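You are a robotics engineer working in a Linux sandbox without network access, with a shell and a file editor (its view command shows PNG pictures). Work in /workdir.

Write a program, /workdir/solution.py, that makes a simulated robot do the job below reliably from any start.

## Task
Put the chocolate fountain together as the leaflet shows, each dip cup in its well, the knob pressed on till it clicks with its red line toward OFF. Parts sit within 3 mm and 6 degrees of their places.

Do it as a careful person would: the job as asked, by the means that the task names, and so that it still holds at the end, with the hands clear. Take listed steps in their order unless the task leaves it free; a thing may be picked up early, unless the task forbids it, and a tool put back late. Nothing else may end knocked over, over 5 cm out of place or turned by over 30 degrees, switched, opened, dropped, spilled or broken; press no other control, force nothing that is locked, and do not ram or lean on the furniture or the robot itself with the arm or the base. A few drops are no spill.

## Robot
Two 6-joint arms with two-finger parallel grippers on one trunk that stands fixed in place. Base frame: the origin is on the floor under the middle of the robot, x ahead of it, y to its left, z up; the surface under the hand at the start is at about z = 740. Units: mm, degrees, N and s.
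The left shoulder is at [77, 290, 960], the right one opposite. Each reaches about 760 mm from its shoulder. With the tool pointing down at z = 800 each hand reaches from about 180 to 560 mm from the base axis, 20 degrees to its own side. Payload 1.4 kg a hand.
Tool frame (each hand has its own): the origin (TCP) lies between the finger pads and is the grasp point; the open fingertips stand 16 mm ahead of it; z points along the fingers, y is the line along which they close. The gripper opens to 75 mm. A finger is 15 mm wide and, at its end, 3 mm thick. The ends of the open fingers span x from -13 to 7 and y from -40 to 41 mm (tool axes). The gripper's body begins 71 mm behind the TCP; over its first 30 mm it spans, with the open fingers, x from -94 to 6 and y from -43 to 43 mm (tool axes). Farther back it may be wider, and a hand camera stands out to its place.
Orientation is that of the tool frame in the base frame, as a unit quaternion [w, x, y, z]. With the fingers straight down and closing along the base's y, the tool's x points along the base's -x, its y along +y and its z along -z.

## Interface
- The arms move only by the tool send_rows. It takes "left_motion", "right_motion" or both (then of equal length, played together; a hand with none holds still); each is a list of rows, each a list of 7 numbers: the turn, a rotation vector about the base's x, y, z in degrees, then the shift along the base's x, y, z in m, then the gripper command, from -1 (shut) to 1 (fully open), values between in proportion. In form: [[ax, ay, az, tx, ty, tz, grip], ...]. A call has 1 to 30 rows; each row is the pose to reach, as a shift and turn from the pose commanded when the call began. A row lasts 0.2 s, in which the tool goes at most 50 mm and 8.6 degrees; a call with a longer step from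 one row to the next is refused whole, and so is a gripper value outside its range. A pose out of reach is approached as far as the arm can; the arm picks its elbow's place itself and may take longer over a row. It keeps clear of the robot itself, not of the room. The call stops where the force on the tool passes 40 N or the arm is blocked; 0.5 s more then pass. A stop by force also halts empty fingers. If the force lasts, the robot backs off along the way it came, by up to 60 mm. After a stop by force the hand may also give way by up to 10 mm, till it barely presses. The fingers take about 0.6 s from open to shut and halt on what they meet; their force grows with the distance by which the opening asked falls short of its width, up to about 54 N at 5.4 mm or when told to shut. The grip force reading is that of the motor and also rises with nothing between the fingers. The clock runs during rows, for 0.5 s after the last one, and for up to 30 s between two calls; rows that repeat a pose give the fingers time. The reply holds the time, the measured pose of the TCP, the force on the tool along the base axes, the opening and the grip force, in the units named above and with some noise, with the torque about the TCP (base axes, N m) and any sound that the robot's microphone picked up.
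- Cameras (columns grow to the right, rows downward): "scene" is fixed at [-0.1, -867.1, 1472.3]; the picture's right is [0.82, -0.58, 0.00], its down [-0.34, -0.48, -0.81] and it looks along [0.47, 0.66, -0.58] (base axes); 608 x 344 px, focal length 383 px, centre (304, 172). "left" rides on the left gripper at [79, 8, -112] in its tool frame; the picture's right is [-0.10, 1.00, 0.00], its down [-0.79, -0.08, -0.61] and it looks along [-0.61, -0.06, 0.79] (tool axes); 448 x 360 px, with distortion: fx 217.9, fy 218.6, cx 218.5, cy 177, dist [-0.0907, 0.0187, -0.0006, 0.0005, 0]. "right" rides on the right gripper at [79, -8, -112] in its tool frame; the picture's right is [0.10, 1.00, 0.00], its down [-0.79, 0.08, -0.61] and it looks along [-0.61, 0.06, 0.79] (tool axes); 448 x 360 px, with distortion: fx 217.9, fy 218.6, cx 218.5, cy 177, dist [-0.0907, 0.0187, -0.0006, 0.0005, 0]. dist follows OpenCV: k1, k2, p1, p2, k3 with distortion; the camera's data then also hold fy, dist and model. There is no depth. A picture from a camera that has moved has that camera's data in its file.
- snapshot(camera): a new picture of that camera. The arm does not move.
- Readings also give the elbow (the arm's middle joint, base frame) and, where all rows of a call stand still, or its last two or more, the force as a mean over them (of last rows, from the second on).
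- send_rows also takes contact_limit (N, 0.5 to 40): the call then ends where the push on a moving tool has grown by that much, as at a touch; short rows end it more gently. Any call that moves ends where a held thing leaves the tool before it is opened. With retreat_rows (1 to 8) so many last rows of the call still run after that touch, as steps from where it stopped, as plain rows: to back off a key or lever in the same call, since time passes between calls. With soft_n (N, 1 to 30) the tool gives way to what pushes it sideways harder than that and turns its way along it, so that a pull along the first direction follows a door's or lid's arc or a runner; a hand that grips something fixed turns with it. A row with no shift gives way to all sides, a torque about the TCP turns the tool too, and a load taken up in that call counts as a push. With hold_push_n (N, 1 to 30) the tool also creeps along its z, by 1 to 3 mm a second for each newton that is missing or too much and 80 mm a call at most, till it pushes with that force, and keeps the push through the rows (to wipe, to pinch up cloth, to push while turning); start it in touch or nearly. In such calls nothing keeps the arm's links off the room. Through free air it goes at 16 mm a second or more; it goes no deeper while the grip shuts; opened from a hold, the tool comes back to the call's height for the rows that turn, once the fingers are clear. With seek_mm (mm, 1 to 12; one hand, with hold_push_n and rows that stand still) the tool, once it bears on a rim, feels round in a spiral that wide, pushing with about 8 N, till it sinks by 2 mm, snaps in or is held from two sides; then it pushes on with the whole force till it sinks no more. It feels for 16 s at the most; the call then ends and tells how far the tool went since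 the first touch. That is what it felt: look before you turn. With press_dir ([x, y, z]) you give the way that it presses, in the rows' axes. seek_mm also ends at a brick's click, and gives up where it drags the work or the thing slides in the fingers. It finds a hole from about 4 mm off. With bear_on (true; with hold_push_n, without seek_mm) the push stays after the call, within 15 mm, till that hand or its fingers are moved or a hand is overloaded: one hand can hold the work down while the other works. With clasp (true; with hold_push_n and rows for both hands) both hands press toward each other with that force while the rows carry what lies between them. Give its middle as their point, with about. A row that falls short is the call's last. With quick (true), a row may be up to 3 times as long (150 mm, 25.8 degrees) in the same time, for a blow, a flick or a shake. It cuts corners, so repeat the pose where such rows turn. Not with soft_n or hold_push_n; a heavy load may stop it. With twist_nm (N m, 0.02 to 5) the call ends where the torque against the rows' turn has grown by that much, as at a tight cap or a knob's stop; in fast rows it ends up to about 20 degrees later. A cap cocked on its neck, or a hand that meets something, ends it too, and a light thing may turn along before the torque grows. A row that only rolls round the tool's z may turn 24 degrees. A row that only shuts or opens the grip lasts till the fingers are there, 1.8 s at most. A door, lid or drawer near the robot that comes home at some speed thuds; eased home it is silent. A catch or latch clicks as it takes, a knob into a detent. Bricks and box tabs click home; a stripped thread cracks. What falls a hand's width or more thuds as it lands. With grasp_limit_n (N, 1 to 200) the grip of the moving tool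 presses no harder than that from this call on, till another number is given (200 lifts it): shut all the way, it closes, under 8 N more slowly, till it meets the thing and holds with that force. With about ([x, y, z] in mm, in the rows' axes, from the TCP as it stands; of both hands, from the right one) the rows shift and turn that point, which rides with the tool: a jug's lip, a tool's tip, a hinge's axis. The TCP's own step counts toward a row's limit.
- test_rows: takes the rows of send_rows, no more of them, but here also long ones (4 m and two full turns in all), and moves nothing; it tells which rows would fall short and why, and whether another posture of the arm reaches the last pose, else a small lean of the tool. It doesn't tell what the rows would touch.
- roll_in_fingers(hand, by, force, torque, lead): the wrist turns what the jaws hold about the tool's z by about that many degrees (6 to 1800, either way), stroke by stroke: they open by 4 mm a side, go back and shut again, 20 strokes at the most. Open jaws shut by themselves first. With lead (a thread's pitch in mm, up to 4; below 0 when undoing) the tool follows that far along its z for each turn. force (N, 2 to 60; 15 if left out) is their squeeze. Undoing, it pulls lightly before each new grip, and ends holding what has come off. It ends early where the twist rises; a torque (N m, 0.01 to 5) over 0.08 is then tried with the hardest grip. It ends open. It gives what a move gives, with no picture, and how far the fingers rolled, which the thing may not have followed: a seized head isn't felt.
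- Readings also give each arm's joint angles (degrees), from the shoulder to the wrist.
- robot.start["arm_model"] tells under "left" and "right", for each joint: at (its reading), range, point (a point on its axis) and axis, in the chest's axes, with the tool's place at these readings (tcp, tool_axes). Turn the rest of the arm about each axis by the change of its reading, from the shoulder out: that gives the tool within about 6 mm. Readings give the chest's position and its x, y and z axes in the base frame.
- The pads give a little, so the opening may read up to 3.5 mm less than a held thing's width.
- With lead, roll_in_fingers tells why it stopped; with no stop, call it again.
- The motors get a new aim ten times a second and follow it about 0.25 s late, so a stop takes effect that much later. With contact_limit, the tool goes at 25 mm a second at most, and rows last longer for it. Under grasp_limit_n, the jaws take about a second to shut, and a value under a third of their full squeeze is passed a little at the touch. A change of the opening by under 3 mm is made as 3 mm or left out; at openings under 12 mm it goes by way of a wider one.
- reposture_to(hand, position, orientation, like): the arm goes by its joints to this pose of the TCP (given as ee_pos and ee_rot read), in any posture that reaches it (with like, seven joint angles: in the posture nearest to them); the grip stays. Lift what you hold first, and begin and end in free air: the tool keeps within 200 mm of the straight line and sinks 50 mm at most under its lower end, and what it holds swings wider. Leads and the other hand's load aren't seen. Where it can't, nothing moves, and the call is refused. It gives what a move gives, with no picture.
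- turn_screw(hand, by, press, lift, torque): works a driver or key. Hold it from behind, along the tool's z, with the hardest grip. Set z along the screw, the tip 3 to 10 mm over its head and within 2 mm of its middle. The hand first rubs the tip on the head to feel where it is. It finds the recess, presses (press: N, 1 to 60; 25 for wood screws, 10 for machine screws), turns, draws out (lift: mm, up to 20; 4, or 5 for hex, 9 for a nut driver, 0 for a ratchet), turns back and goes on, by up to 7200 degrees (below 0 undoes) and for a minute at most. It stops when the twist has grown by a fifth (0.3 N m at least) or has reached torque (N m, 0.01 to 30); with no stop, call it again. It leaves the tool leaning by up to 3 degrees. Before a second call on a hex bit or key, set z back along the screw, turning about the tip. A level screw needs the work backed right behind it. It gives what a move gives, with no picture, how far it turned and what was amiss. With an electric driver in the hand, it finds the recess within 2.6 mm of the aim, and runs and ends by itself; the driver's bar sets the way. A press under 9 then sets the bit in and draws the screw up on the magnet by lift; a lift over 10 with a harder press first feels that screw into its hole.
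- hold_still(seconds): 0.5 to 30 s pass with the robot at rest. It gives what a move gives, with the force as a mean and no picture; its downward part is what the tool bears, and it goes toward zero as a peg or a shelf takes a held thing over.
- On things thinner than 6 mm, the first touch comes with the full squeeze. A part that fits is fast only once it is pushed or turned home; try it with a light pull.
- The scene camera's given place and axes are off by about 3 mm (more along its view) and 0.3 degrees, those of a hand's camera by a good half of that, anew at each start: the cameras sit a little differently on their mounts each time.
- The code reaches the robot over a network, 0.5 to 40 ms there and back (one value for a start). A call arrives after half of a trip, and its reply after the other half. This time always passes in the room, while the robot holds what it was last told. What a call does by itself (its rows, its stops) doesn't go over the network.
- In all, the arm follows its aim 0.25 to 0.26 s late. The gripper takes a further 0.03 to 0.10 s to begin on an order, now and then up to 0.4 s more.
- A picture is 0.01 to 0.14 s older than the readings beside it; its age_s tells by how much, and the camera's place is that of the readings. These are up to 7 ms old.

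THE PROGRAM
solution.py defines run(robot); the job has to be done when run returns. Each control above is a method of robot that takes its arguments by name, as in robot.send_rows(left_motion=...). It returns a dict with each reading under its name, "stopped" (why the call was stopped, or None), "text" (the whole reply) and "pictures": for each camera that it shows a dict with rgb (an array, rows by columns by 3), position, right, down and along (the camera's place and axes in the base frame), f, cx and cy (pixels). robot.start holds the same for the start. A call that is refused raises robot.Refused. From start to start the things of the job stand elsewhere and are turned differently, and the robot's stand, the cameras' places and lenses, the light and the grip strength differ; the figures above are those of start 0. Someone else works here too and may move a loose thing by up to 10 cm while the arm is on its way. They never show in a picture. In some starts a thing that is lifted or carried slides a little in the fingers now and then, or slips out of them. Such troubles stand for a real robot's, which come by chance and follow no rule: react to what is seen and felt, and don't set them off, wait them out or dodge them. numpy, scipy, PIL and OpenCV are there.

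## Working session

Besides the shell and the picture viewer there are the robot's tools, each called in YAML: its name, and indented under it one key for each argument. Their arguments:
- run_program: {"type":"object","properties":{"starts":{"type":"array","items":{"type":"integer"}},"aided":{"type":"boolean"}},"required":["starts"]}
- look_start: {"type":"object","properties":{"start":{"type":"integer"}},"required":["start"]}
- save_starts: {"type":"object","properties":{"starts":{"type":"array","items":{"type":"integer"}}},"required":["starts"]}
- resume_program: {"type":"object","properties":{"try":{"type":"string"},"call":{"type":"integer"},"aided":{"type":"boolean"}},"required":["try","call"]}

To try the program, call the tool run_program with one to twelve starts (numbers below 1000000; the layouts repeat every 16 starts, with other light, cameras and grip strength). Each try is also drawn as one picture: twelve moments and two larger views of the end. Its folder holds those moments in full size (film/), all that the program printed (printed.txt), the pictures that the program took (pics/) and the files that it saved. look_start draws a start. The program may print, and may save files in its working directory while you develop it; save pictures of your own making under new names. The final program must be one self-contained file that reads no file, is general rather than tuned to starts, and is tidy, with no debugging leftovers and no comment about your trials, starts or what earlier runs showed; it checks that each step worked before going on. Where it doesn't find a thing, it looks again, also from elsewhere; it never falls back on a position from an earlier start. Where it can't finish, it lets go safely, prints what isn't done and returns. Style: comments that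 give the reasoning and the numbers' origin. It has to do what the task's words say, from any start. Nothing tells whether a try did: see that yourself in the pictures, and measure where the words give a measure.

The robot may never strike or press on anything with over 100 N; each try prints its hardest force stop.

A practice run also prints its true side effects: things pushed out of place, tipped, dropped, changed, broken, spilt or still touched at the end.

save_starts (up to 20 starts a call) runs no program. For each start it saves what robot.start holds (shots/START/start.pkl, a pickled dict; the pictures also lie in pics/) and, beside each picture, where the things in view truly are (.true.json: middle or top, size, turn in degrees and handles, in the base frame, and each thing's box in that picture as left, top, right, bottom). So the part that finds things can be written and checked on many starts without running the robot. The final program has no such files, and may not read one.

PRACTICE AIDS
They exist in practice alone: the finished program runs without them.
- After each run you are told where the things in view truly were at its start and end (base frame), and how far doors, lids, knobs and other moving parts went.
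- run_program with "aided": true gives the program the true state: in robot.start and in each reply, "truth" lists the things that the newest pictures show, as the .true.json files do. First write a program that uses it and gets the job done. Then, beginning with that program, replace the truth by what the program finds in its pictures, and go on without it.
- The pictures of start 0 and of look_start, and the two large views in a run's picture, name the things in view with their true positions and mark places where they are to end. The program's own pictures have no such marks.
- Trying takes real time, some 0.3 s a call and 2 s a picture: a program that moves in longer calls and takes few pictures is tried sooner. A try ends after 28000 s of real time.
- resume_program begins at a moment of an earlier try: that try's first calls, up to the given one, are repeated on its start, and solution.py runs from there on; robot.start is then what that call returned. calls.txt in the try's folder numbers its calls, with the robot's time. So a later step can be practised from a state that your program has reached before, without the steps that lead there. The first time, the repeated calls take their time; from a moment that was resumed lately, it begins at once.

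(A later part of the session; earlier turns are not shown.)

```bash
cd /workdir; cat src/s5*.py src/s6*.py
```

```text
# ----------------------------------------------------------------- finding

CELL = 3.0  # mm between the places of the table that are tried
AREA = np.stack(np.meshgrid(np.arange(200, 860, CELL), np.arange(-780, 700, CELL), [TABLE_Z],
                            indexing="ij"), -1)[:, :, 0]  # all that either hand can reach, and a margin
ON_TABLE = np.array([1.0, 1.0, 0.0, 0.0, 0.0, 0.0])  # a standing thing can only be elsewhere in x and y


def table_hue(world, pictures):
    """The commonest colour on the middle of the table."""
    points = AREA[30:170:4, 100:420:4].reshape(-1, 3)
    pixels = [picture.project(world.camera(picture), points) for picture in pictures]
    hues = np.vstack([lookup(picture.hue, at[picture.shows(at)]) for picture, at in zip(pictures, pixels)])
    hue = np.median(hues, axis=0)
    for reach in (0.15, 0.1, 0.06):
        hue = np.median(hues[np.linalg.norm((hues - hue)[:, :2], axis=1) < reach], axis=0)
    return hue


def outline_scores(picture, camera, kind, places):
    """How well a round part standing at each place explains the colours, from 0 to 1.

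    Seen from the camera, each of its rings covers a disc of the table. Just inside
    the outline of these discs has to be the part's colour, just outside the table's.
    """
    rings = np.vstack([solid.corners for solid in kind.solids])
    height = camera.p[2] - places[0, 2]
    growth = height / (height - rings[:, 1])
    angles = np.linspace(0, 2 * np.pi, 20, endpoint=False)
    ways = np.c_[np.cos(angles), np.sin(angles), 0 * angles]
    away = (places - camera.p) * [1, 1, 0]
    ahead = (away @ ways.T)[..., None]
    outermost = (ahead * (growth - 1) + rings[:, 0] * growth).argmax(-1)[..., None]
    outline = places[:, None] + away[:, None] * (growth[outermost] - 1) + ways * (rings[:, 0] * growth)[outermost]
    margin = ways * (2.4 + 0.03 * kind.radius) * np.hypot(1, ahead / height)
    outside, inside, deeper = (picture.labels_at(camera, outline + side * margin) for side in (1.2, -1, -2.2))
    own, seen = LABELS[kind.colour], (outside != UNSEEN) & (inside != UNSEEN)
    fits = (inside == own) * (0.5 + 0.5 * (deeper == own)) * (outside != own) * (0.6 + 0.4 * (outside == TABLE))
    shares = (fits * seen).sum(1) / np.maximum(seen.sum(1), 0.8 * len(ways))
    return shares if kind.colour in ("pale", "dark") else np.sqrt(shares)  # nothing else has a cup's colour


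def sightings(world, picture, kind, places):
    """The places, with their scores, at which the picture seems to show a part of this kind."""
    camera = world.camera(picture)
    # Farther off, or from lower down, parts are too small or hide each other.
    range_limit = 2.2 * (camera.p[2] - TABLE_Z - 0.7 * kind.height)
    places = places[np.einsum("ij,ij->i", places - camera.p, places - camera.p) < range_limit**2]
    places = places[picture.labels_at(camera, places + [-0.6 * kind.radius, 0, 3]) == LABELS[kind.colour]]
    for y in (-0.7, 0.7):
        places = places[picture.labels_at(camera, places + [0, y * kind.radius, kind.height / 3]) != TABLE]
    beside = places[:, None] + np.array([(0, 1, 0), (0, -1, 0), (-1, 0, 0)]) * (kind.radius + 10)
    places = places[(picture.labels_at(camera, beside) == TABLE).any(1)]
    found = []
    scores = outline_scores(picture, camera, kind, places) if len(places) else np.zeros(1)
    while scores.max() > 0.5:
        near = np.linalg.norm(places - places[scores.argmax()], axis=1) < kind.radius + 10
        top = near & (scores > scores.max() - 0.1)
        found.append((places[top].mean(0), scores.max()))
        scores[near] = 0
    return found


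def find_round_parts(world, pictures, things):
    """Put each of these things where most pictures agree that it stands, if anywhere.

    The best supported go first, so that two parts alike in colour don't claim one place.
    """
    places = AREA.reshape(-1, 3)
    for thing in things:
        thing.anchor = None
    offers = []
    for kind in {thing.kind for thing in things}:
        found = [sighting for picture in pictures for sighting in sightings(world, picture, kind, places)]
        for place, _ in found:
            spots, scores = zip(*(other for other in found if np.linalg.norm(other[0] - place) < 15))
            offers.append((((np.array(scores) - 0.4)**2).sum(), kind, np.mean(spots, axis=0)))
    for support, kind, place in sorted(offers, key=lambda offer: -offer[0]):
        waiting = [thing for thing in things if thing.kind is kind and thing.anchor is None]
        probe = place[None] + 5 * UP
        room = min((solid.distance(pose.to_local(probe))[0] for solid, pose in world.solids()), default=np.inf)
        if waiting and support > 0.04 and room > 0.6 * kind.radius:
            world.put(waiting[0], Pose(place), 6 * ON_TABLE)
            print(waiting[0].name[:6], round(support, 2))  #dbg


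def colour_map(world, pictures, colour, height):
    """For each cell of the area, the share of the pictures that show this colour at this height."""
    votes, views = np.zeros(AREA.shape[:2], np.float32), np.full(AREA.shape[:2], 0.01, np.float32)
    for picture in pictures:
        labels = picture.labels_at(world.camera(picture), AREA + height * UP)
        votes += labels == LABELS[colour]
        views += labels != UNSEEN
    return votes / views


def find_rectangle(shares, depth, width, yaws, sides):
    """The pose at which a rectangle best covers a colour map, and a score up to 1.

    `sides` lists the outward directions of the sides along which the colour has to end.
    """
    band = max(10.0, depth / 6)  # so wide a strip inside each side is compared with one outside
    reach = int((np.hypot(depth, width) / 2 + band) / CELL)
    cells = np.moveaxis(np.mgrid[-reach:reach + 1, -reach:reach + 1], 0, -1) * CELL
    best = None, 0.0
    for yaw in yaws:
        local = cells @ about_z(yaw)[:2, :2]
        beyond = np.abs(local) - [depth / 2, width / 2]
        kernel = np.zeros(cells.shape[:2], np.float32)
        for side in sides:
            facing = (local @ side > 0) & (beyond @ np.abs(side[::-1]) < 0)
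            for sign in (1, -1):
                strip = facing & (np.abs(sign * (beyond @ np.abs(side)) - band / 2) < band / 2)
                kernel -= sign * strip / strip.sum() / len(sides)
        scores = cv2.filter2D(shares, -1, kernel, borderType=cv2.BORDER_REPLICATE)
        if scores.max() > best[1]:
            best = Pose(AREA.reshape(-1, 3)[scores.argmax()], about_z(yaw)), scores.max()
    return best


def find_square_thing(world, pictures, thing):
    """Put the base, the auger's holder or the leaflet where it shows, if anywhere."""
    around = np.array([(-1, 0), (0, 1), (0, -1), (1, 0)])
    shares = colour_map(world, pictures, thing.kind.colour, 20 if thing.name == "base" else 4)
    if thing.name == "base":
        pose, score = find_rectangle(shares, *PLATE[:2], range(-90, 90, 2), around)
    elif thing.name == "holder":
        pose, score = find_rectangle(shares, 80, 80, range(-45, 45, 5), around)
    else:  # of the leaflet only a strip along its foot is sought; it faces the robot
        pose, score = find_rectangle(shares, 30, 420, range(-30, 31, 2), around[:3])
        pose = pose and pose @ Pose([-15, 0, 0])
    print(thing.name, round(score, 2))  #dbg
    if score < 0.2:
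        return
    if thing.name == "base":  # the plate looks the same both ways round, but the housing's steel ring is off its middle
        steel = colour_map(world, pictures, "pale", HOUSING_TOP)
        apart = np.linalg.norm(AREA[:, :, None] - pose.to_world([[HOUSING_X, 0, 0], [-HOUSING_X, 0, 0]]), axis=-1)
        rings = [steel[np.abs(apart[..., way] - 13) < 5].mean() for way in (0, 1)]
        print("steel", np.round(rings, 2) * 100)  #dbg
        pose = pose @ Pose([0, 0, 0], about_z(180 * np.argmax(rings)))
    world.put(thing, pose, 6 * ON_TABLE + [0, 0, 0, 0, 0, 2])


def find_all(world, pictures):
    """Find every thing, and the arms' errors with them.

    At first the pictures disagree by centimetres. The base is found all the same; fitting to
    it brings them near enough for the small parts, and fitting to these does the rest.
    """
    start, round_parts = world.spread.copy(), [thing for thing in world.things[3:] if thing.name != "auger"]
    for stage in range(3):
        world.spread = start.copy()  # the same pictures must not count twice
        for thing in world.things:
            thing.anchor = None
        for thing in world.things[:3 if stage else 1]:
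            find_square_thing(world, pictures, thing)
        find_round_parts(world, pictures, round_parts if stage else [])
        for picture in pictures:
            world.match(picture, [thing for thing in world.known() if thing.name != "leaflet" or stage == 2], rough=stage < 2)
        if HOOK: HOOK(stage)  #dbg
HOOK = None  #dbg


def red_line(picture, camera, knob):
    """The direction of the knob's red line in the knob's frame, and its doubt (degrees). None if unseen.

    The line runs from the middle of the top to its rim. It is drawn in all directions,
    and a little off the middle, and compared with the redness of the top's pixels.
    """
    top = knob @ Pose(UP * RED_LINE_Z)
    elevation = unit(top.to_local(camera.p))[2]
    rim = picture.project(camera, top.to_world([about_z(angle)[:, 0] * 10.5 for angle in range(0, 360, 15)]))
    mask = cv2.fillConvexPoly(np.zeros_like(picture.free), np.round(rim * 16).astype(np.int32), 1, shift=4)
    if elevation < 0.25 or len(rows) < 30 or not picture.shows(picture.project(camera, top.p)):
        return None
    rgb = picture.rgb[rows, columns].astype(float)
    red = rgb[:, 0] * np.median(rgb[:, 1] / (rgb[:, 0] + 1)) - rgb[:, 1]
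    red = unit(red.clip(-0.2 * red.max()) - red.clip(-0.2 * red.max()).mean())
    stroke = np.array(list(itertools.product(np.linspace(0.7, 9.7, 13), (-0.6, 0.0, 0.6), [0.0])))

    def likeness(guess):
        pixels = picture.project(camera, top.to_world(stroke @ about_z(guess[0]).T + [*guess[1:], 0]))
        drawn = np.exp(-cdist(np.c_[columns, rows], pixels, "sqeuclidean") / (2 * 0.65**2)).sum(1)
        return unit(drawn - drawn.mean()) @ red

    first = max(itertools.product(range(0, 360, 10), (-1.2, 0, 1.2), (-1.2, 0, 1.2)), key=likeness)
    fit = minimize(lambda guess: (guess[1:]**2).sum() * 0.004 - likeness(guess), first, method="Nelder-Mead",
                   options={"initial_simplex": first + np.r_[[[0, 0, 0]], np.diag([4, 0.4, 0.4])], "xatol": 0.03})
    print("  line", fit.x, round(-fit.fun, 2), round(elevation, 2))  #dbg
    return (fit.x[0], 1.0 / elevation) if -fit.fun > 0.5 else None


# ---------------------------------------------------------------- planning

GRIP_POINT = np.array([3.0, 0.0, 10.0])  # a part's axis goes through here, near the fingers' ends
AMPLE = 25.0                             # mm of room that is enough
TILTS = np.arange(0, 91, 5)
HEADINGS = np.arange(0, 360, 10)
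# Places in the tool frame that the camera sees well: ahead of the fingers, and beside them.
VIEW_SPOTS = np.array([(45, 0, 60), (45, 0, 110), (45, 0, 160), (20, 85, 50), (20, -85, 50), (10, 110, 100), (10, -110, 100)])
# The table, and the kitchen counter that overhangs its far edge.
FURNITURE = [(block, block.pose) for block in (Block((1000, 2000, 40), Pose([650, 0, TABLE_Z - 40])),
                                               Block((600, 2000, 80), Pose([1060, 0, 1070])))]


@functools.lru_cache(maxsize=None)
def hand_balls(gap):
    """Balls (x, y, z in the tool frame, and radius) that cover the hand and its camera."""
    fingers = np.vstack([finger_points(gap, 1), finger_points(gap, -1)])
    rail = [(x, y * max(31, gap / 2 + 13), z, 15) for x in np.linspace(-6, -81, 5)
            for y in np.linspace(-1, 1, 5) for z in (-75, -92)]
    motor = [(-44, 0, -120, 38), (-44, 0, -160, 42)]
    camera = [(15, 0, -130, 14), (40, 0, -128, 13), (62, 0, -125, 13), (86, 8, -121, 17), (86, -8, -121, 17)]
    return np.vstack([np.c_[fingers, np.zeros(len(fingers))], rail, motor, camera])


def load_balls(kind, pose):
    """Points on a carried part that has this pose in the tool frame."""
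    lines = [solid.pose.to_world(line[0][::3]) for solid in kind.solids for line in solid.edges(np.array([1e4, 0, 0]))]
    points = pose.to_world(np.vstack(lines))
    return np.c_[points, np.full(len(points), 2.0)]


def grasp_pose(kind, place, heading, tilt):
    axes = tool_axes(heading, tilt)
    return Pose(place + kind.grip_height * UP - axes @ GRIP_POINT, axes)


def hover_pose(grasp):
    """Back from a grasp, where the fingers are clear of the part and the camera sees all of it."""
    return grasp.shifted(-60 * grasp.R[:, 2] - 50 * grasp.R[2, 2] * UP)


def taking_gap(kind):
    return min(kind.width + 20, 75)


def leaving_gap(kind):
    return kind.width + 12


class Planner:
    """Chooses grasps and ways that are in reach and clear of what the world holds now."""

    def __init__(self, world, without=(), other_arm=None):
        self.world = world
        self.solids = world.solids(without) + FURNITURE
        if other_arm:
            arm = Balls(self.arm_balls(other_arm, world.q[other_arm], hand_balls(50)) + [0, 0, 0, 12])
            self.solids.append((arm, arm.pose))
        self.origins = np.array([pose.p for _, pose in self.solids])
        self.bounds = np.array([solid.bound for solid, _ in self.solids])

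    def arm_balls(self, side, q, balls):
        """The hand's balls in the room, and some more for the forearm and wrist."""
        frames = self.world.link_frames(side, q)[0]
        links = np.vstack([np.linspace(frames[3].p, frames[4].p, 6), frames[5].p])
        return np.c_[np.vstack([frames[-1].to_world(balls[:, :3]), links]), np.r_[balls[:, 3], [45.0] * 7]]

    def gaps(self, side, q, balls):
        """The arm's distance from each solid, up to AMPLE."""
        balls = self.arm_balls(side, q, balls)
        centres, radii = balls[:, :3], balls[:, 3]
        near = cdist(self.origins, centres) - self.bounds[:, None] - radii < AMPLE
        gaps = np.full(len(self.solids), AMPLE)
        for index in np.flatnonzero(near.any(1)):
            (solid, pose), some = self.solids[index], near[index]
            gaps[index] = (solid.distance(pose.to_local(centres[some])) - radii[some]).min(initial=AMPLE)
        return gaps

    def pose_cost(self, side, poses, balls):
        """Grows as the arm nears a joint's limit or a solid in any of these poses; infinite where it can't be."""
        chain, margin, gaps = self.world.chains[side], 99.0, AMPLE
        for pose in poses:
            if chain.margin(chain.solve(pose)) < -40:  # more than the arm's errors can make up for
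                return np.inf
            q = self.world.joints_for(side, pose, rounds=1)
            margin = min(margin, chain.margin(q))
            if margin >= 0:
                gaps = np.minimum(gaps, self.gaps(side, q, balls))
            if margin < 0 or gaps.min() < 3:
                return np.inf
        return max(0.0, 20 - margin)**2 / 40 + ((AMPLE - gaps)**2).sum() / AMPLE

    def grasp_costs(self, kind, place, gap, lift, tilts):
        """By side, tilt and heading, the cost of taking or leaving a part here, with `lift` mm straight up."""
        costs = np.full((len(SIDES), len(TILTS), len(HEADINGS)), np.inf)
        for index in np.ndindex(costs.shape):
            side, tilt, heading = SIDES[index[0]], TILTS[index[1]], HEADINGS[index[2]]
            swing = wrap(heading - bearing(place - self.world.chains[side].foot))
            if abs(swing) <= 100 - 0.6 * tilt and tilts[0] <= tilt <= tilts[1]:
                grasp = grasp_pose(kind, place, heading, tilt)
                hover = hover_pose(grasp)
                poses = grasp, hover, grasp.shifted(lift * UP), grasp.shifted((hover.p - grasp.p) / 2)
                # A tilt of about 25 degrees gives the camera its best view of a held part and its seat.
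                costs[index] = self.pose_cost(side, poses, hand_balls(gap)) + abs(tilt - 25) / 15 + abs(swing) / 30
        return costs

    def viewpoints(self, side, target, balls):
        """Poses, the best first, from which the hand's camera has a near view of the target."""
        found = []
        for tilt, swing, spot in itertools.product(range(5, 81, 15), range(-75, 76, 15), VIEW_SPOTS):
            axes = tool_axes(bearing(target - self.world.chains[side].foot) + swing, tilt)
            pose = Pose(target - axes @ spot, axes)
            cost = self.pose_cost(side, [pose], balls)
            if cost < np.inf:
                found.append((cost + np.linalg.norm(spot - self.world.mounts[side].p) / 20, pose))
        return sorted(found, key=lambda offer: offer[0])

    def sweep(self, side, start, goal):
        """Poses from start to goal in even steps of distance, heading and height from the arm's foot."""
        foot = self.world.chains[side].foot
        ends = np.array([(np.hypot(*(pose.p - foot)[:2]), bearing(pose.p - foot), pose.p[2]) for pose in (start, goal)])
        first, last = about_z(-ends[0, 1]) @ start.R, about_z(-ends[1, 1]) @ goal.R
        length = max(np.linalg.norm(goal.p - start.p) / 25, np.linalg.norm(start.twist_to(goal)[3:]) / 6)
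        poses = []
        for share in np.linspace(0, 1, int(length) + 2)[1:]:
            radius, heading, height = ends[0] + share * (ends[1] - ends[0])
            poses.append(Pose(foot * [1, 1, 0] + about_z(heading) @ [radius, 0, height],
                              about_z(heading) @ turn(share * turn_vector(last @ first.T)) @ first))
        return poses

    def raised(self, side, pose, height, radius):
        """The pose taken up to this height and in to this radius, or as near to it as is in reach."""
        chain = self.world.chains[side]
        offset = (pose.p - chain.foot) * [1, 1, 0]
        for change in (0, -10, -20, 20, -35, -50, 50, -75, -100, 100, -140, -180):
            out = unit(offset) * (min(np.linalg.norm(offset), radius) + change)
            via = Pose(chain.foot * [1, 1, 0] + out + max(height, pose.p[2]) * UP, pose.R)
            if chain.margin(self.world.joints_for(side, via)) > 2:
                return via
        return pose

    def route(self, side, goal, balls):
        """Legs (lists of joint angles) to the goal: up, across and down. None if no way is clear.

        The way across is over the height of all loose parts, as one may have been moved unseen.
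        """
        start, chain = self.world.hand(side), self.world.chains[side]
        lowest = min((balls[:, :3] @ pose.R[2] - balls[:, 3]).min() for pose in (start, goal))
        floor = TABLE_Z + 75 - lowest if np.linalg.norm((goal.p - start.p)[:2]) > 60 else 0.0
        at_ends = np.minimum(*(self.gaps(side, self.world.joints_for(side, pose), balls) for pose in (start, goal)))
        wanted, best = np.minimum(at_ends - 3, 22.0), (None, -12.0)
        base = max(floor, min(start.p[2], goal.p[2]))
        for rise, radius in itertools.product((0, 40, 90, 150, 220, 300), (999, 450, 340)):
            stops = [start, *(self.raised(side, pose, base + rise, radius) for pose in (start, goal)), goal]
            legs = [[self.world.joints_for(side, pose) for pose in self.sweep(side, a, b)]
                    for a, b in zip(stops, stops[1:]) if np.linalg.norm(a.twist_to(b)) > 0.5]
            if any(chain.margin(q) < -3 for leg in legs for q in leg):
                continue
            gaps = np.min([at_ends] + [self.gaps(side, q, balls) for leg in legs for q in leg], axis=0)
            if (gaps >= wanted).all():
                return legs
            if (gaps - wanted).min() > best[1] and (gaps > np.minimum(wanted, 5)).all():
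                best = legs, (gaps - wanted).min()
        return best[0]


def pair_costs(take, leave):
    """For each turn of the part (in steps of HEADINGS), the cost of the best way to carry it over."""
    return np.array([(take + np.roll(leave, -step, axis=2)).min() for step in range(len(HEADINGS))])


def best_pair(take, leave, step):
    """Side, tilt, and the headings for taking and leaving, of the best way with that turn."""
    total = take + np.roll(leave, -step, axis=2)
    side, tilt, heading = np.unravel_index(total.argmin(), total.shape)
    return SIDES[side], TILTS[tilt], HEADINGS[heading], HEADINGS[heading] + HEADINGS[step]
```

```bash
cd /workdir; cat src/s7*.py src/s8*.py
```

```text
# -------------------------------------------------------------------- arms

class Unable(Exception):
    """A step can't be done as things are; the message says why."""


def read_pose(reply, side):
    w, x, y, z = reply[f"{side}_ee_rot"]
    return Pose(reply[f"{side}_ee_pos"], Rotation.from_quat([x, y, z, w]).as_matrix())


def camera_pose(data):
    axes = np.array([data["right"], data["down"], data["along"]], float).T
    return Pose(data["position"], Rotation.from_matrix(axes).as_matrix())


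class Arms:
    """Moves the hands to true poses, and takes their pictures."""

    # Degrees by which friction leaves each joint behind its command, measured on slow ramps.
    LAG = np.array([0.17, 0.47, 0.28, 0.31, 0.28, 0.23])

    STIFFNESS = np.array([80.0, 80.0, 80.0, 10.0, 10.0, 10.0])  # N m per radian, from the force readings

    def __init__(self, robot, names):
        self.robot, self.reply = robot, robot.start
        chest = np.array(robot.start["chest position"], float)
        self.chains = {side: Chain(chest + [60.0, y, 0.0]) for side, y in zip(SIDES, (300.0, -300.0))}
        self.aim = {side: read_pose(self.reply, side) for side in SIDES}
        mounts = {side: self.aim[side].inverse() @ camera_pose(robot.start["pictures"][side]) for side in SIDES}
        self.world = World(self.chains, mounts, names)
        self.opening = dict.fromkeys(SIDES, 75.0)
        self.table_hue = {}
        self.note(robot.start)

    def note(self, reply):
        self.reply = reply
        for side in SIDES:
            self.world.moved(side, self.chains[side].solve(read_pose(reply, side)))

    def gap(self, side):
        return self.reply[f"{side}_finger_gap"]

    def commands(self, side, legs, stride):
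        """Poses to command, one a row, that take the joints along the legs; and where they should end."""
        chain, q = self.chains[side], self.world.q[side]
        poses, command = [self.aim[side]], chain.solve(self.aim[side])
        for leg in legs:
            path = np.array([q, *leg])
            steps = [chain.pose(a).twist_to(chain.pose(b)) for a, b in zip(path, path[1:])]
            rows = np.r_[0, np.cumsum([max(np.linalg.norm(step[:3]) / stride, np.linalg.norm(step[3:]) / 6.0) + 1e-6
                                       for step in steps])]
            # A first short step takes up the slack; the leg eases out so that its corner isn't cut.
            marks = np.linspace(0, rows[-1], int(np.ceil(rows[-1])) + 1)
            marks = np.r_[0.15 * marks[1], marks[1:-1], rows[-1] - 0.25 * marks[1], rows[-1]]
            for mark in marks:
                target = np.array([np.interp(mark, rows, angles) for angles in path.T])
                heading = np.interp(mark + 0.5, rows, rows), np.interp(mark - 0.5, rows, rows)
                way = np.array([np.subtract(*np.interp(heading, rows, angles)) for angles in path.T])
                command = target + self.LAG * np.clip(way / 0.04, -1, 1)
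                pose = chain.pose(command)
                step = poses[-1].twist_to(pose)
                count = int(max(np.linalg.norm(step[:3]) / 48, np.linalg.norm(step[3:]) / 8.3)) + 1
                poses += [poses[-1].twisted(step * (i + 1) / count) for i in range(count)]
            q = path[-1]
        return poses[1:], q

    def send(self, poses, **options):
        """Play rows for one hand or both. Returns whether they ran to their end."""
        count = max(map(len, poses.values()))
        poses = {side: rows + rows[-1:] * (count - len(rows)) for side, rows in poses.items()}
        for first in range(0, count, 30):
            motions = {f"{side}_motion": [[*twist[3:].tolist(), *(twist[:3] / 1000).tolist(), self.opening[side] / 37.5 - 1]
                                          for twist in map(self.aim[side].twist_to, rows[first:first + 30])]
                       for side, rows in poses.items()}
            self.note(self.robot.send_rows(**motions, **options))
            if self.reply["stopped"] or any("out of reach" in key for key in self.reply):
                print("STOP", self.reply["stopped"], [k for k in self.reply if "reach" in k])  #dbg
                self.aim.update({side: read_pose(self.reply, side) for side in poses})
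                return False
            self.aim.update({side: rows[first:first + 30][-1] for side, rows in poses.items()})
        return True

    def follow(self, legs, stride=35.0, free=True):
        """Take each hand in `legs` along its legs, at `stride` mm a row."""
        plans = {side: self.commands(side, path, stride) for side, path in legs.items() if path}
        if plans and not self.send({side: poses for side, (poses, _) in plans.items()}):
            raise Unable("the arm was stopped on its way")
        for side, (_, q) in plans.items() if free else ():
            # What is left is sag under a load, or an aim that a stop has shifted: aim off by part of it next time.
            miss = self.chains[side].pose(q).twist_to(read_pose(self.reply, side))
            self.aim[side] = self.aim[side].twisted(0.4 * miss)

    def line(self, side, goal, stride=15.0, free=True):
        """Straight to the goal."""
        start = self.world.hand(side)
        twist = start.twist_to(goal)
        shares = np.linspace(0, 1, int(np.linalg.norm(twist) / 10) + 2)[1:]
        leg = [self.world.joints_for(side, start.twisted(twist * share)) for share in shares]
        if self.chains[side].margin(leg[-1]) < -6:
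            raise Unable("a place is out of reach")
        self.follow({side: [leg]}, stride, free)

    def settle(self, side, goal, point, tolerance, stride=15.0):
        """Go to the goal, and correct till the readings put `point` (tool frame) that near its place."""
        for count in range(4):
            self.line(side, goal, stride)
            twist = self.world.hand(side).twist_to(goal)
            miss = self.world.hand(side).to_world(point) - goal.to_world(point)
            if np.linalg.norm(miss * [1, 1, 0.5]) < tolerance and np.linalg.norm(twist[3:]) < 1.0:
                break
        print("  settle", count + 1, miss, twist[3:])  #dbg

    def press(self, side, q, point, force):
        """From joint angles q, command so much beyond that `point` (tool frame) presses straight down."""
        chain = self.chains[side]
        levers = np.array([chain.pose(q + np.degrees(1e-4) * joint).to_world(point)[2] for joint in np.eye(6)])
        levers = (levers - chain.pose(q).to_world(point)[2]) / 1e-4 / 1000
        twist = self.aim[side].twist_to(chain.pose(q - np.degrees(force * levers / self.STIFFNESS)))
        count = int(max(np.linalg.norm(twist[:3]) / 10, np.linalg.norm(twist[3:]) / 2)) + 1
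        return self.send({side: [self.aim[side].twisted(twist * min(1, (i + 1) / count)) for i in range(count + 1)]})

    def fingers(self, side, opening, **options):
        self.opening[side] = float(opening)
        self.send({side: [self.aim[side]]}, **options)

    def picture(self, side):
        data = self.robot.snapshot(camera=side)["pictures"][side]
        mount = self.world.mounts[side]
        self.world.moved(side, self.chains[side].solve(camera_pose(data) @ mount.inverse()))
        picture = Picture(data, side, self.world.q[side], self.gap(side), mount)
        if side in self.table_hue:
            picture.label(self.table_hue[side])
        return picture


# --------------------------------------------------------------------- job

TOWER = ("basin", "long sleeve", "large tier", "short sleeve", "medium tier", "short sleeve", "small tier")
STEPS = ("knob", *WELLS, *TOWER, "auger", "crown")  # the leaflet's order
# Looking poses of the left hand (the right one mirrors them): distance and heading from the
# arm's foot, height and tilt. Together they cover all of the table that is in reach.
SURVEY = ((270, -50, 1020, 5), (270, -5, 1020, 5), (270, 40, 1020, 5),
          (440, 30, 1050, 25), (440, -5, 1050, 25), (440, -40, 1050, 25))
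REST = (280, 35, 1040, 15)
NARROW = 6.0  # nearly shut fingers hide the least of the picture


def opposite(side):
    return SIDES[side == "left"]


class Job:
    def __init__(self, robot):
        self.arms = Arms(robot, ("base", "holder", "leaflet") + STEPS)
        self.world = self.arms.world
        self.parts = self.world.things[3:]
        self.base = self.world["base"]
        self.table = None

    # ---- looking

    def polar_pose(self, side, radius, heading, height, tilt):
        heading = heading if side == "left" else -heading
        place = self.arms.chains[side].foot * [1, 1, 0] + about_z(heading) @ [radius, 0, height]
        return Pose(place, tool_axes(heading, tilt))

    def held(self, side):
        return next((thing for thing in self.world.known() if thing.carrier == side), None)

    def way(self, side, goal):
        load = self.held(side)
        balls = hand_balls(round(max(self.arms.gap(side), self.arms.opening[side])))
        if load:
            balls = np.vstack([balls, load_balls(load.kind, self.world.hand(side).inverse() @ self.world.pose(load))])
        legs = Planner(self.world, [load], opposite(side)).route(side, goal, balls)
        if legs is None:
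            raise Unable("no way is clear")
        return legs

    def travel(self, side, goal):
        self.arms.follow({side: self.way(side, goal)})

    def rest(self, side):
        pose = self.polar_pose(side, *REST)
        if np.linalg.norm(self.world.hand(side).p - pose.p) > 25:
            self.travel(side, pose)

    def survey(self):
        pictures = []
        self.arms.opening = dict.fromkeys(SIDES, NARROW)
        # The hands sweep the same way, so that they never both reach for the middle.
        for index, (radius, heading, height, tilt) in enumerate(SURVEY):
            mirrored = SURVEY[index // 3 * 3 + 2 - index % 3][1]
            self.arms.follow({side: self.way(side, self.polar_pose(side, radius, way, height, tilt))
                              for side, way in zip(SIDES, (heading, mirrored))}, stride=45.0)
            pictures += [self.arms.picture(side) for side in SIDES]
        for side in SIDES:
            own = [picture for picture in pictures if picture.side == side]
            self.arms.table_hue[side] = table_hue(self.world, own)
            for picture in own:
                picture.label(self.arms.table_hue[side])
        now = dict(self.world.q)
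        find_all(self.world, pictures)
        self.world.put(self.world["auger"], Pose([0, 0, 8]), [1.5, 1.5, 0, 1, 1, 0], self.world["holder"])
        for side in SIDES:
            self.world.moved(side, now[side])
        self.table = colour_map(self.world, pictures, "table", 0)
        self.arms.follow({side: self.way(side, self.polar_pose(side, *REST)) for side in SIDES}, stride=45.0)

    def look(self, side, thing=None):
        picture = self.arms.picture(side)
        shares = self.world.match(picture, self.world.known())
        debug(self, picture, shares, thing)  #dbg
        if thing and thing.name == "knob":
            self.read_mark(picture, thing)
        return picture, shares

    def look_at_loose(self, side, part):
        picture = self.arms.picture(side)
        expected = self.world.pose(part).p
        if part.name != "auger":
            places = AREA.reshape(-1, 3)
            found = sightings(self.world, picture, part.kind, places[np.linalg.norm(places - expected, axis=1) < 140])
            print("  sightings", [(place - expected, round(score, 2)) for place, score in found])  #dbg
            if found and np.linalg.norm(found[0][0] - expected) > 5:
                self.world.put(part, Pose(found[0][0]), 3 * ON_TABLE)
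            self.world.loosen(part.slot, ON_TABLE)
        shares = self.world.match(picture, self.world.known())
        debug(self, picture, shares, part)  #dbg
        if part.name == "knob":
            self.read_mark(picture, part)
        return np.linalg.norm(self.world.pose(part).p - expected) < 12

    def read_mark(self, picture, knob):
        """Refine the direction of the knob's red line, in the knob's frame, if the picture shows its top."""
        reading = red_line(picture, self.world.camera(picture), self.world.pose(knob))
        if reading:
            angle, doubt = reading
            print("  mark %.1f +- %.1f" % reading, "to base %.1f" % wrap(bearing(self.world.pose(knob).R @ about_z(angle)[:, 0]) - bearing(self.world.pose(self.base).R[:, 1])))  #dbg
            if knob.mark is not None and abs(wrap(angle - knob.mark[0])) < 3 * np.hypot(doubt, knob.mark[1]):
                share = knob.mark[1]**2 / (knob.mark[1]**2 + doubt**2)
                angle, doubt = knob.mark[0] + share * wrap(angle - knob.mark[0]), doubt * np.sqrt(share)
            knob.mark = angle, doubt

    # ---- seats

    def seat(self, part):
        """The part's place in the base's frame."""
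        if part.name == "knob":
            return np.array([SHAFT_X, 0.0, 26.5])
        if part.name in WELLS:
            return np.array([*WELLS[part.name], 12.0])
        if part.name == "auger":
            return np.array([HOUSING_X, 0.0, 64.0])
        below = [other for other in self.parts[:self.parts.index(part)] if other.name in TOWER]
        return np.array([HOUSING_X, 0.0, HOUSING_TOP - SPIGOT + sum(other.kind.height - SPIGOT for other in below)])

    def depth(self, part):
        """How far the part goes down from its first touch to its seat."""
        return {"knob": 9.0, "auger": 212.0, "crown": 22.0}.get(part.name, 14.0 if part.name in WELLS else SPIGOT)

    def needed_turn(self, part):
        """Degrees by which the part has to be turned; None if it is the same all round."""
        if part.name != "knob" or part.mark is None:
            return None
        line = self.world.pose(part).R @ about_z(part.mark[0])[:, 0]
        return bearing(self.world.pose(self.base).R[:, 1]) - bearing(line)  # OFF lies along the base's y

    # ---- choosing

    def plan(self, part):
        """Side, tilt, headings for taking and leaving, and a place on the table if it has to stop over."""
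        planner = Planner(self.world, [part] + [self.world["holder"]] * (part.name == "auger"))
        tilts = (60, 90) if part.name == "auger" else (0, 65)
        here, seat = self.world.pose(part).p, self.world.pose(self.base).to_world(self.seat(part))
        take = planner.grasp_costs(part.kind, here, taking_gap(part.kind), 70 if part.name == "auger" else 25, tilts)
        leave = planner.grasp_costs(part.kind, seat + 10 * UP * (part.name == "auger"), leaving_gap(part.kind), self.depth(part) + 15, tilts)
        needed = self.needed_turn(part)
        steps = np.arange(len(HEADINGS))
        allowed = np.zeros(len(steps)) if needed is None else np.where(steps == round(needed / 10) % len(steps), 0, np.inf)
        direct = pair_costs(take, leave) + allowed
        best = direct.min(), (*best_pair(take, leave, direct.argmin()), None)
        print("  direct", round(best[0], 1), "take", take.min((1, 2)), "leave", leave.min((1, 2)))  #dbg
        detour = 20.0
        if best[0] > take.min() + leave.min() + detour and part.name != "auger":
            for place in self.free_places(planner, part, here, seat):
                over = planner.grasp_costs(part.kind, place, taking_gap(part.kind), 25, tilts)
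                second = pair_costs(over, leave)
                total = pair_costs(take, over) + [(second + np.roll(allowed, -step)).min() for step in steps] + detour
                if total.min() < best[0]:
                    best = total.min(), (*best_pair(take, over, total.argmin()), place)
        print("  plan", round(best[0], 1), best[1])  #dbg
        if best[0] == np.inf:
            raise Unable("no grasp is in reach and clear of other things")
        return best[1]

    def free_places(self, planner, part, here, seat):
        """A few places of bare table, well apart, that make for a short way."""
        bare = cv2.distanceTransform((self.table > 0.5).astype(np.uint8), cv2.DIST_L2, 5) * CELL
        places = AREA[::5, ::5][bare[::5, ::5] > part.kind.radius + 12]
        room = np.min([solid.distance(pose.to_local(places + 5 * UP)) for solid, pose in planner.solids[:-2]], axis=0)
        reaches = np.array([np.linalg.norm((places - chain.foot)[:, :2], axis=1) for chain in self.arms.chains.values()])
        costs = (np.linalg.norm(places - here, axis=1) + np.linalg.norm(places - seat, axis=1)) / 10
        costs += np.maximum(0, 60 - room + part.kind.radius) + np.maximum(0, reaches.min(0) - 420) / 3
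        costs += np.maximum(0, reaches.max(0) - 520) / 8
        costs[room < part.kind.radius + 15] = np.inf
        chosen = []
        while len(chosen) < 8 and costs.min(initial=np.inf) < np.inf:
            chosen.append(places[costs.argmin()])
            costs[np.linalg.norm(places - chosen[-1], axis=1) < 55] = np.inf
        return chosen

    # ---- handling

    def take(self, part, side, tilt, heading):
        arms, world = self.arms, self.world

        def grasp():
            return grasp_pose(part.kind, world.pose(part).to_world(part.kind.grip_height * UP) - part.kind.grip_height * UP,
                              heading, tilt)

        arms.opening[side] = taking_gap(part.kind)
        self.travel(side, hover_pose(grasp()))
        unmarked = part.name == "knob" and part.mark is None
        if not self.look_at_loose(side, part) or unmarked:
            return False
        arms.settle(side, grasp(), GRIP_POINT, 1.5)
        self.look(side, part)
        if np.linalg.norm(world.hand(side).p - grasp().p) > 2.0:
            arms.settle(side, grasp(), GRIP_POINT, 1.2)
        arms.fingers(side, 0.0, grasp_limit_n=10 if part.name in WELLS else 200)
        print("  gap", arms.gap(side), arms.reply[side + "_gripper_force"])  #dbg
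        local = world.hand(side).inverse() @ world.pose(part)
        print("  local", local.to_world(part.kind.grip_height * UP) - GRIP_POINT, local.R[:, 2])  #dbg
        local.p[1] -= local.to_world(part.kind.grip_height * UP)[1]
        world.put(part, local, [1.5, 1.5, 1.0, 1.5, 1.5, 0], side)
        arms.line(side, world.hand(side).shifted((70 if part.name == "auger" else 25) * UP))
        self.look(side, part)
        return True

    def hand_for(self, part, side, place, heading):
        """The hand's pose that has the held part upright at the place."""
        local = self.world.hand(side).inverse() @ self.world.pose(part)
        axes = (self.world.hand(side).R)
        up = axes @ local.R[:, 2]
        axes = turn(unit(np.cross(up, UP)) * np.degrees(np.arccos(np.clip(up[2], -1, 1)))) @ axes
        axes = about_z(heading + 90 - bearing(axes[:, 1])) @ axes
        return Pose(place - axes @ local.p, axes), local.p

    def watch(self, side, target, across):
        """Bring this hand to where it sees the target from somewhat above and across the given way."""
        self.arms.opening[side] = NARROW
        planner = Planner(self.world, (), opposite(side))
        offers = []
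        for cost, pose in planner.viewpoints(side, target, hand_balls(NARROW)):
            sight = unit(target - (pose @ self.world.mounts[side]).p)
            offers.append((cost + 8 * abs(unit(sight[:2]) @ across[:2]) + 20 * abs(sight[2] + 0.6), pose))
        for cost, pose in sorted(offers, key=lambda offer: offer[0])[:10]:
            try:
                print("  watch", cost, pose.p, pose.R[:, 2])  #dbg
                return self.travel(side, pose)
            except Unable:
                continue

    def leave(self, part, side, heading, stop_over):
        arms, world = self.arms, self.world
        depth = 0.0 if stop_over is not None else self.depth(part)

        def goal(height):
            place = stop_over if stop_over is not None else world.pose(self.base).to_world(self.seat(part))
            turned = stop_over is None and part.name == "knob"
            return self.hand_for(part, side, place + height * UP,
                                 bearing(world.hand(side).R[:, 1]) - 90 + self.needed_turn(part) if turned else heading)

        eye = opposite(side) if part.name == "auger" else side
        self.travel(side, goal(depth + 15)[0])
        self.look(side, part)
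        if part.name == "auger":
            self.watch(eye, world.pose(part).p, unit(world.hand(side).R[:, 2] * [1, 1, 0]))
            self.look(eye, part)
        if stop_over is None:
            arms.settle(side, *goal(depth + 5), 1.0)
            self.look(eye, part)
            pose, point = goal(depth + 5)
            if np.linalg.norm((world.hand(side).to_world(point) - pose.to_world(point))[:2]) > 1.0:
                arms.settle(side, pose, point, 0.8)
        if part.name == "auger":
            for height in (depth - 12, depth - 35, depth - 70, depth - 120, 40):
                pose, point = goal(height)
                arms.line(side, pose, 6.0, free=False)
                print("  in", height, world.hand(side).to_world(point) - pose.to_world(point), arms.reply[side + "_force"])  #dbg
                self.look(eye, part)
        pose, point = goal(-2.0 - 8 * (part.name == "auger"))
        arms.line(side, pose, 5.0, free=False)
        print("  down", world.hand(side).to_world(point) - goal(0)[0].to_world(point), arms.reply[side + "_force"])  #dbg
        if stop_over is None and part.name == "knob":
            if (world.hand(side).p - pose.p)[2] > 6:
                arms.send({side: [arms.aim[side]] * 5}, hold_push_n=8, seek_mm=4, press_dir=[0, 0, -1])
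                print("  seek", world.hand(side).twist_to(goal(0)[0]), arms.reply[side + "_force"], arms.reply["clock"])  #dbg
            q = world.q[side]
            for force in (8, 14, 20, 26, 32):
                arms.press(side, q, point, force)
                print("  press", force, world.hand(side).twist_to(goal(0)[0]), arms.reply[side + "_force"])  #dbg
                if "heard" in arms.reply:
                    break
            arms.press(side, world.q[side], point, 0.0)
        self.look(eye, part)
        pose = world.pose(part)
        arms.fingers(side, leaving_gap(part.kind))
        if stop_over is None:
            local = world.pose(self.base).inverse() @ pose
            doubt = [1.5, 1.5, 2, 0.4, 0.4, 0] if part.name == "auger" else [0.6, 0.6, 0.4, 0.4, 0.4, 0]
            world.put(part, Pose(self.seat(part), about_z(bearing(local.R[:, 0]))), doubt, self.base)
            part.placed = True
        else:
            world.put(part, Pose([*pose.p[:2], TABLE_Z], about_z(bearing(pose.R[:, 0]))), 1.5 * ON_TABLE)
        arms.line(side, hover_pose(world.hand(side)))
        self.look(side, part)

    def fit(self, part):
        for _ in range(5):
            print(part.name, self.arms.reply["clock"])  #dbg
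            side, tilt, take_heading, leave_heading, stop_over = self.plan(part)
            self.rest(opposite(side))
            if self.take(part, side, tilt, take_heading):
                self.leave(part, side, leave_heading, stop_over)
                if part.placed:
                    return
        raise Unable("it would not go on")


def run(robot):
    job = Job(robot)
    job.survey()
    for part in job.parts:
        job.fit(part)
    for side in SIDES:
        job.rest(side)
```

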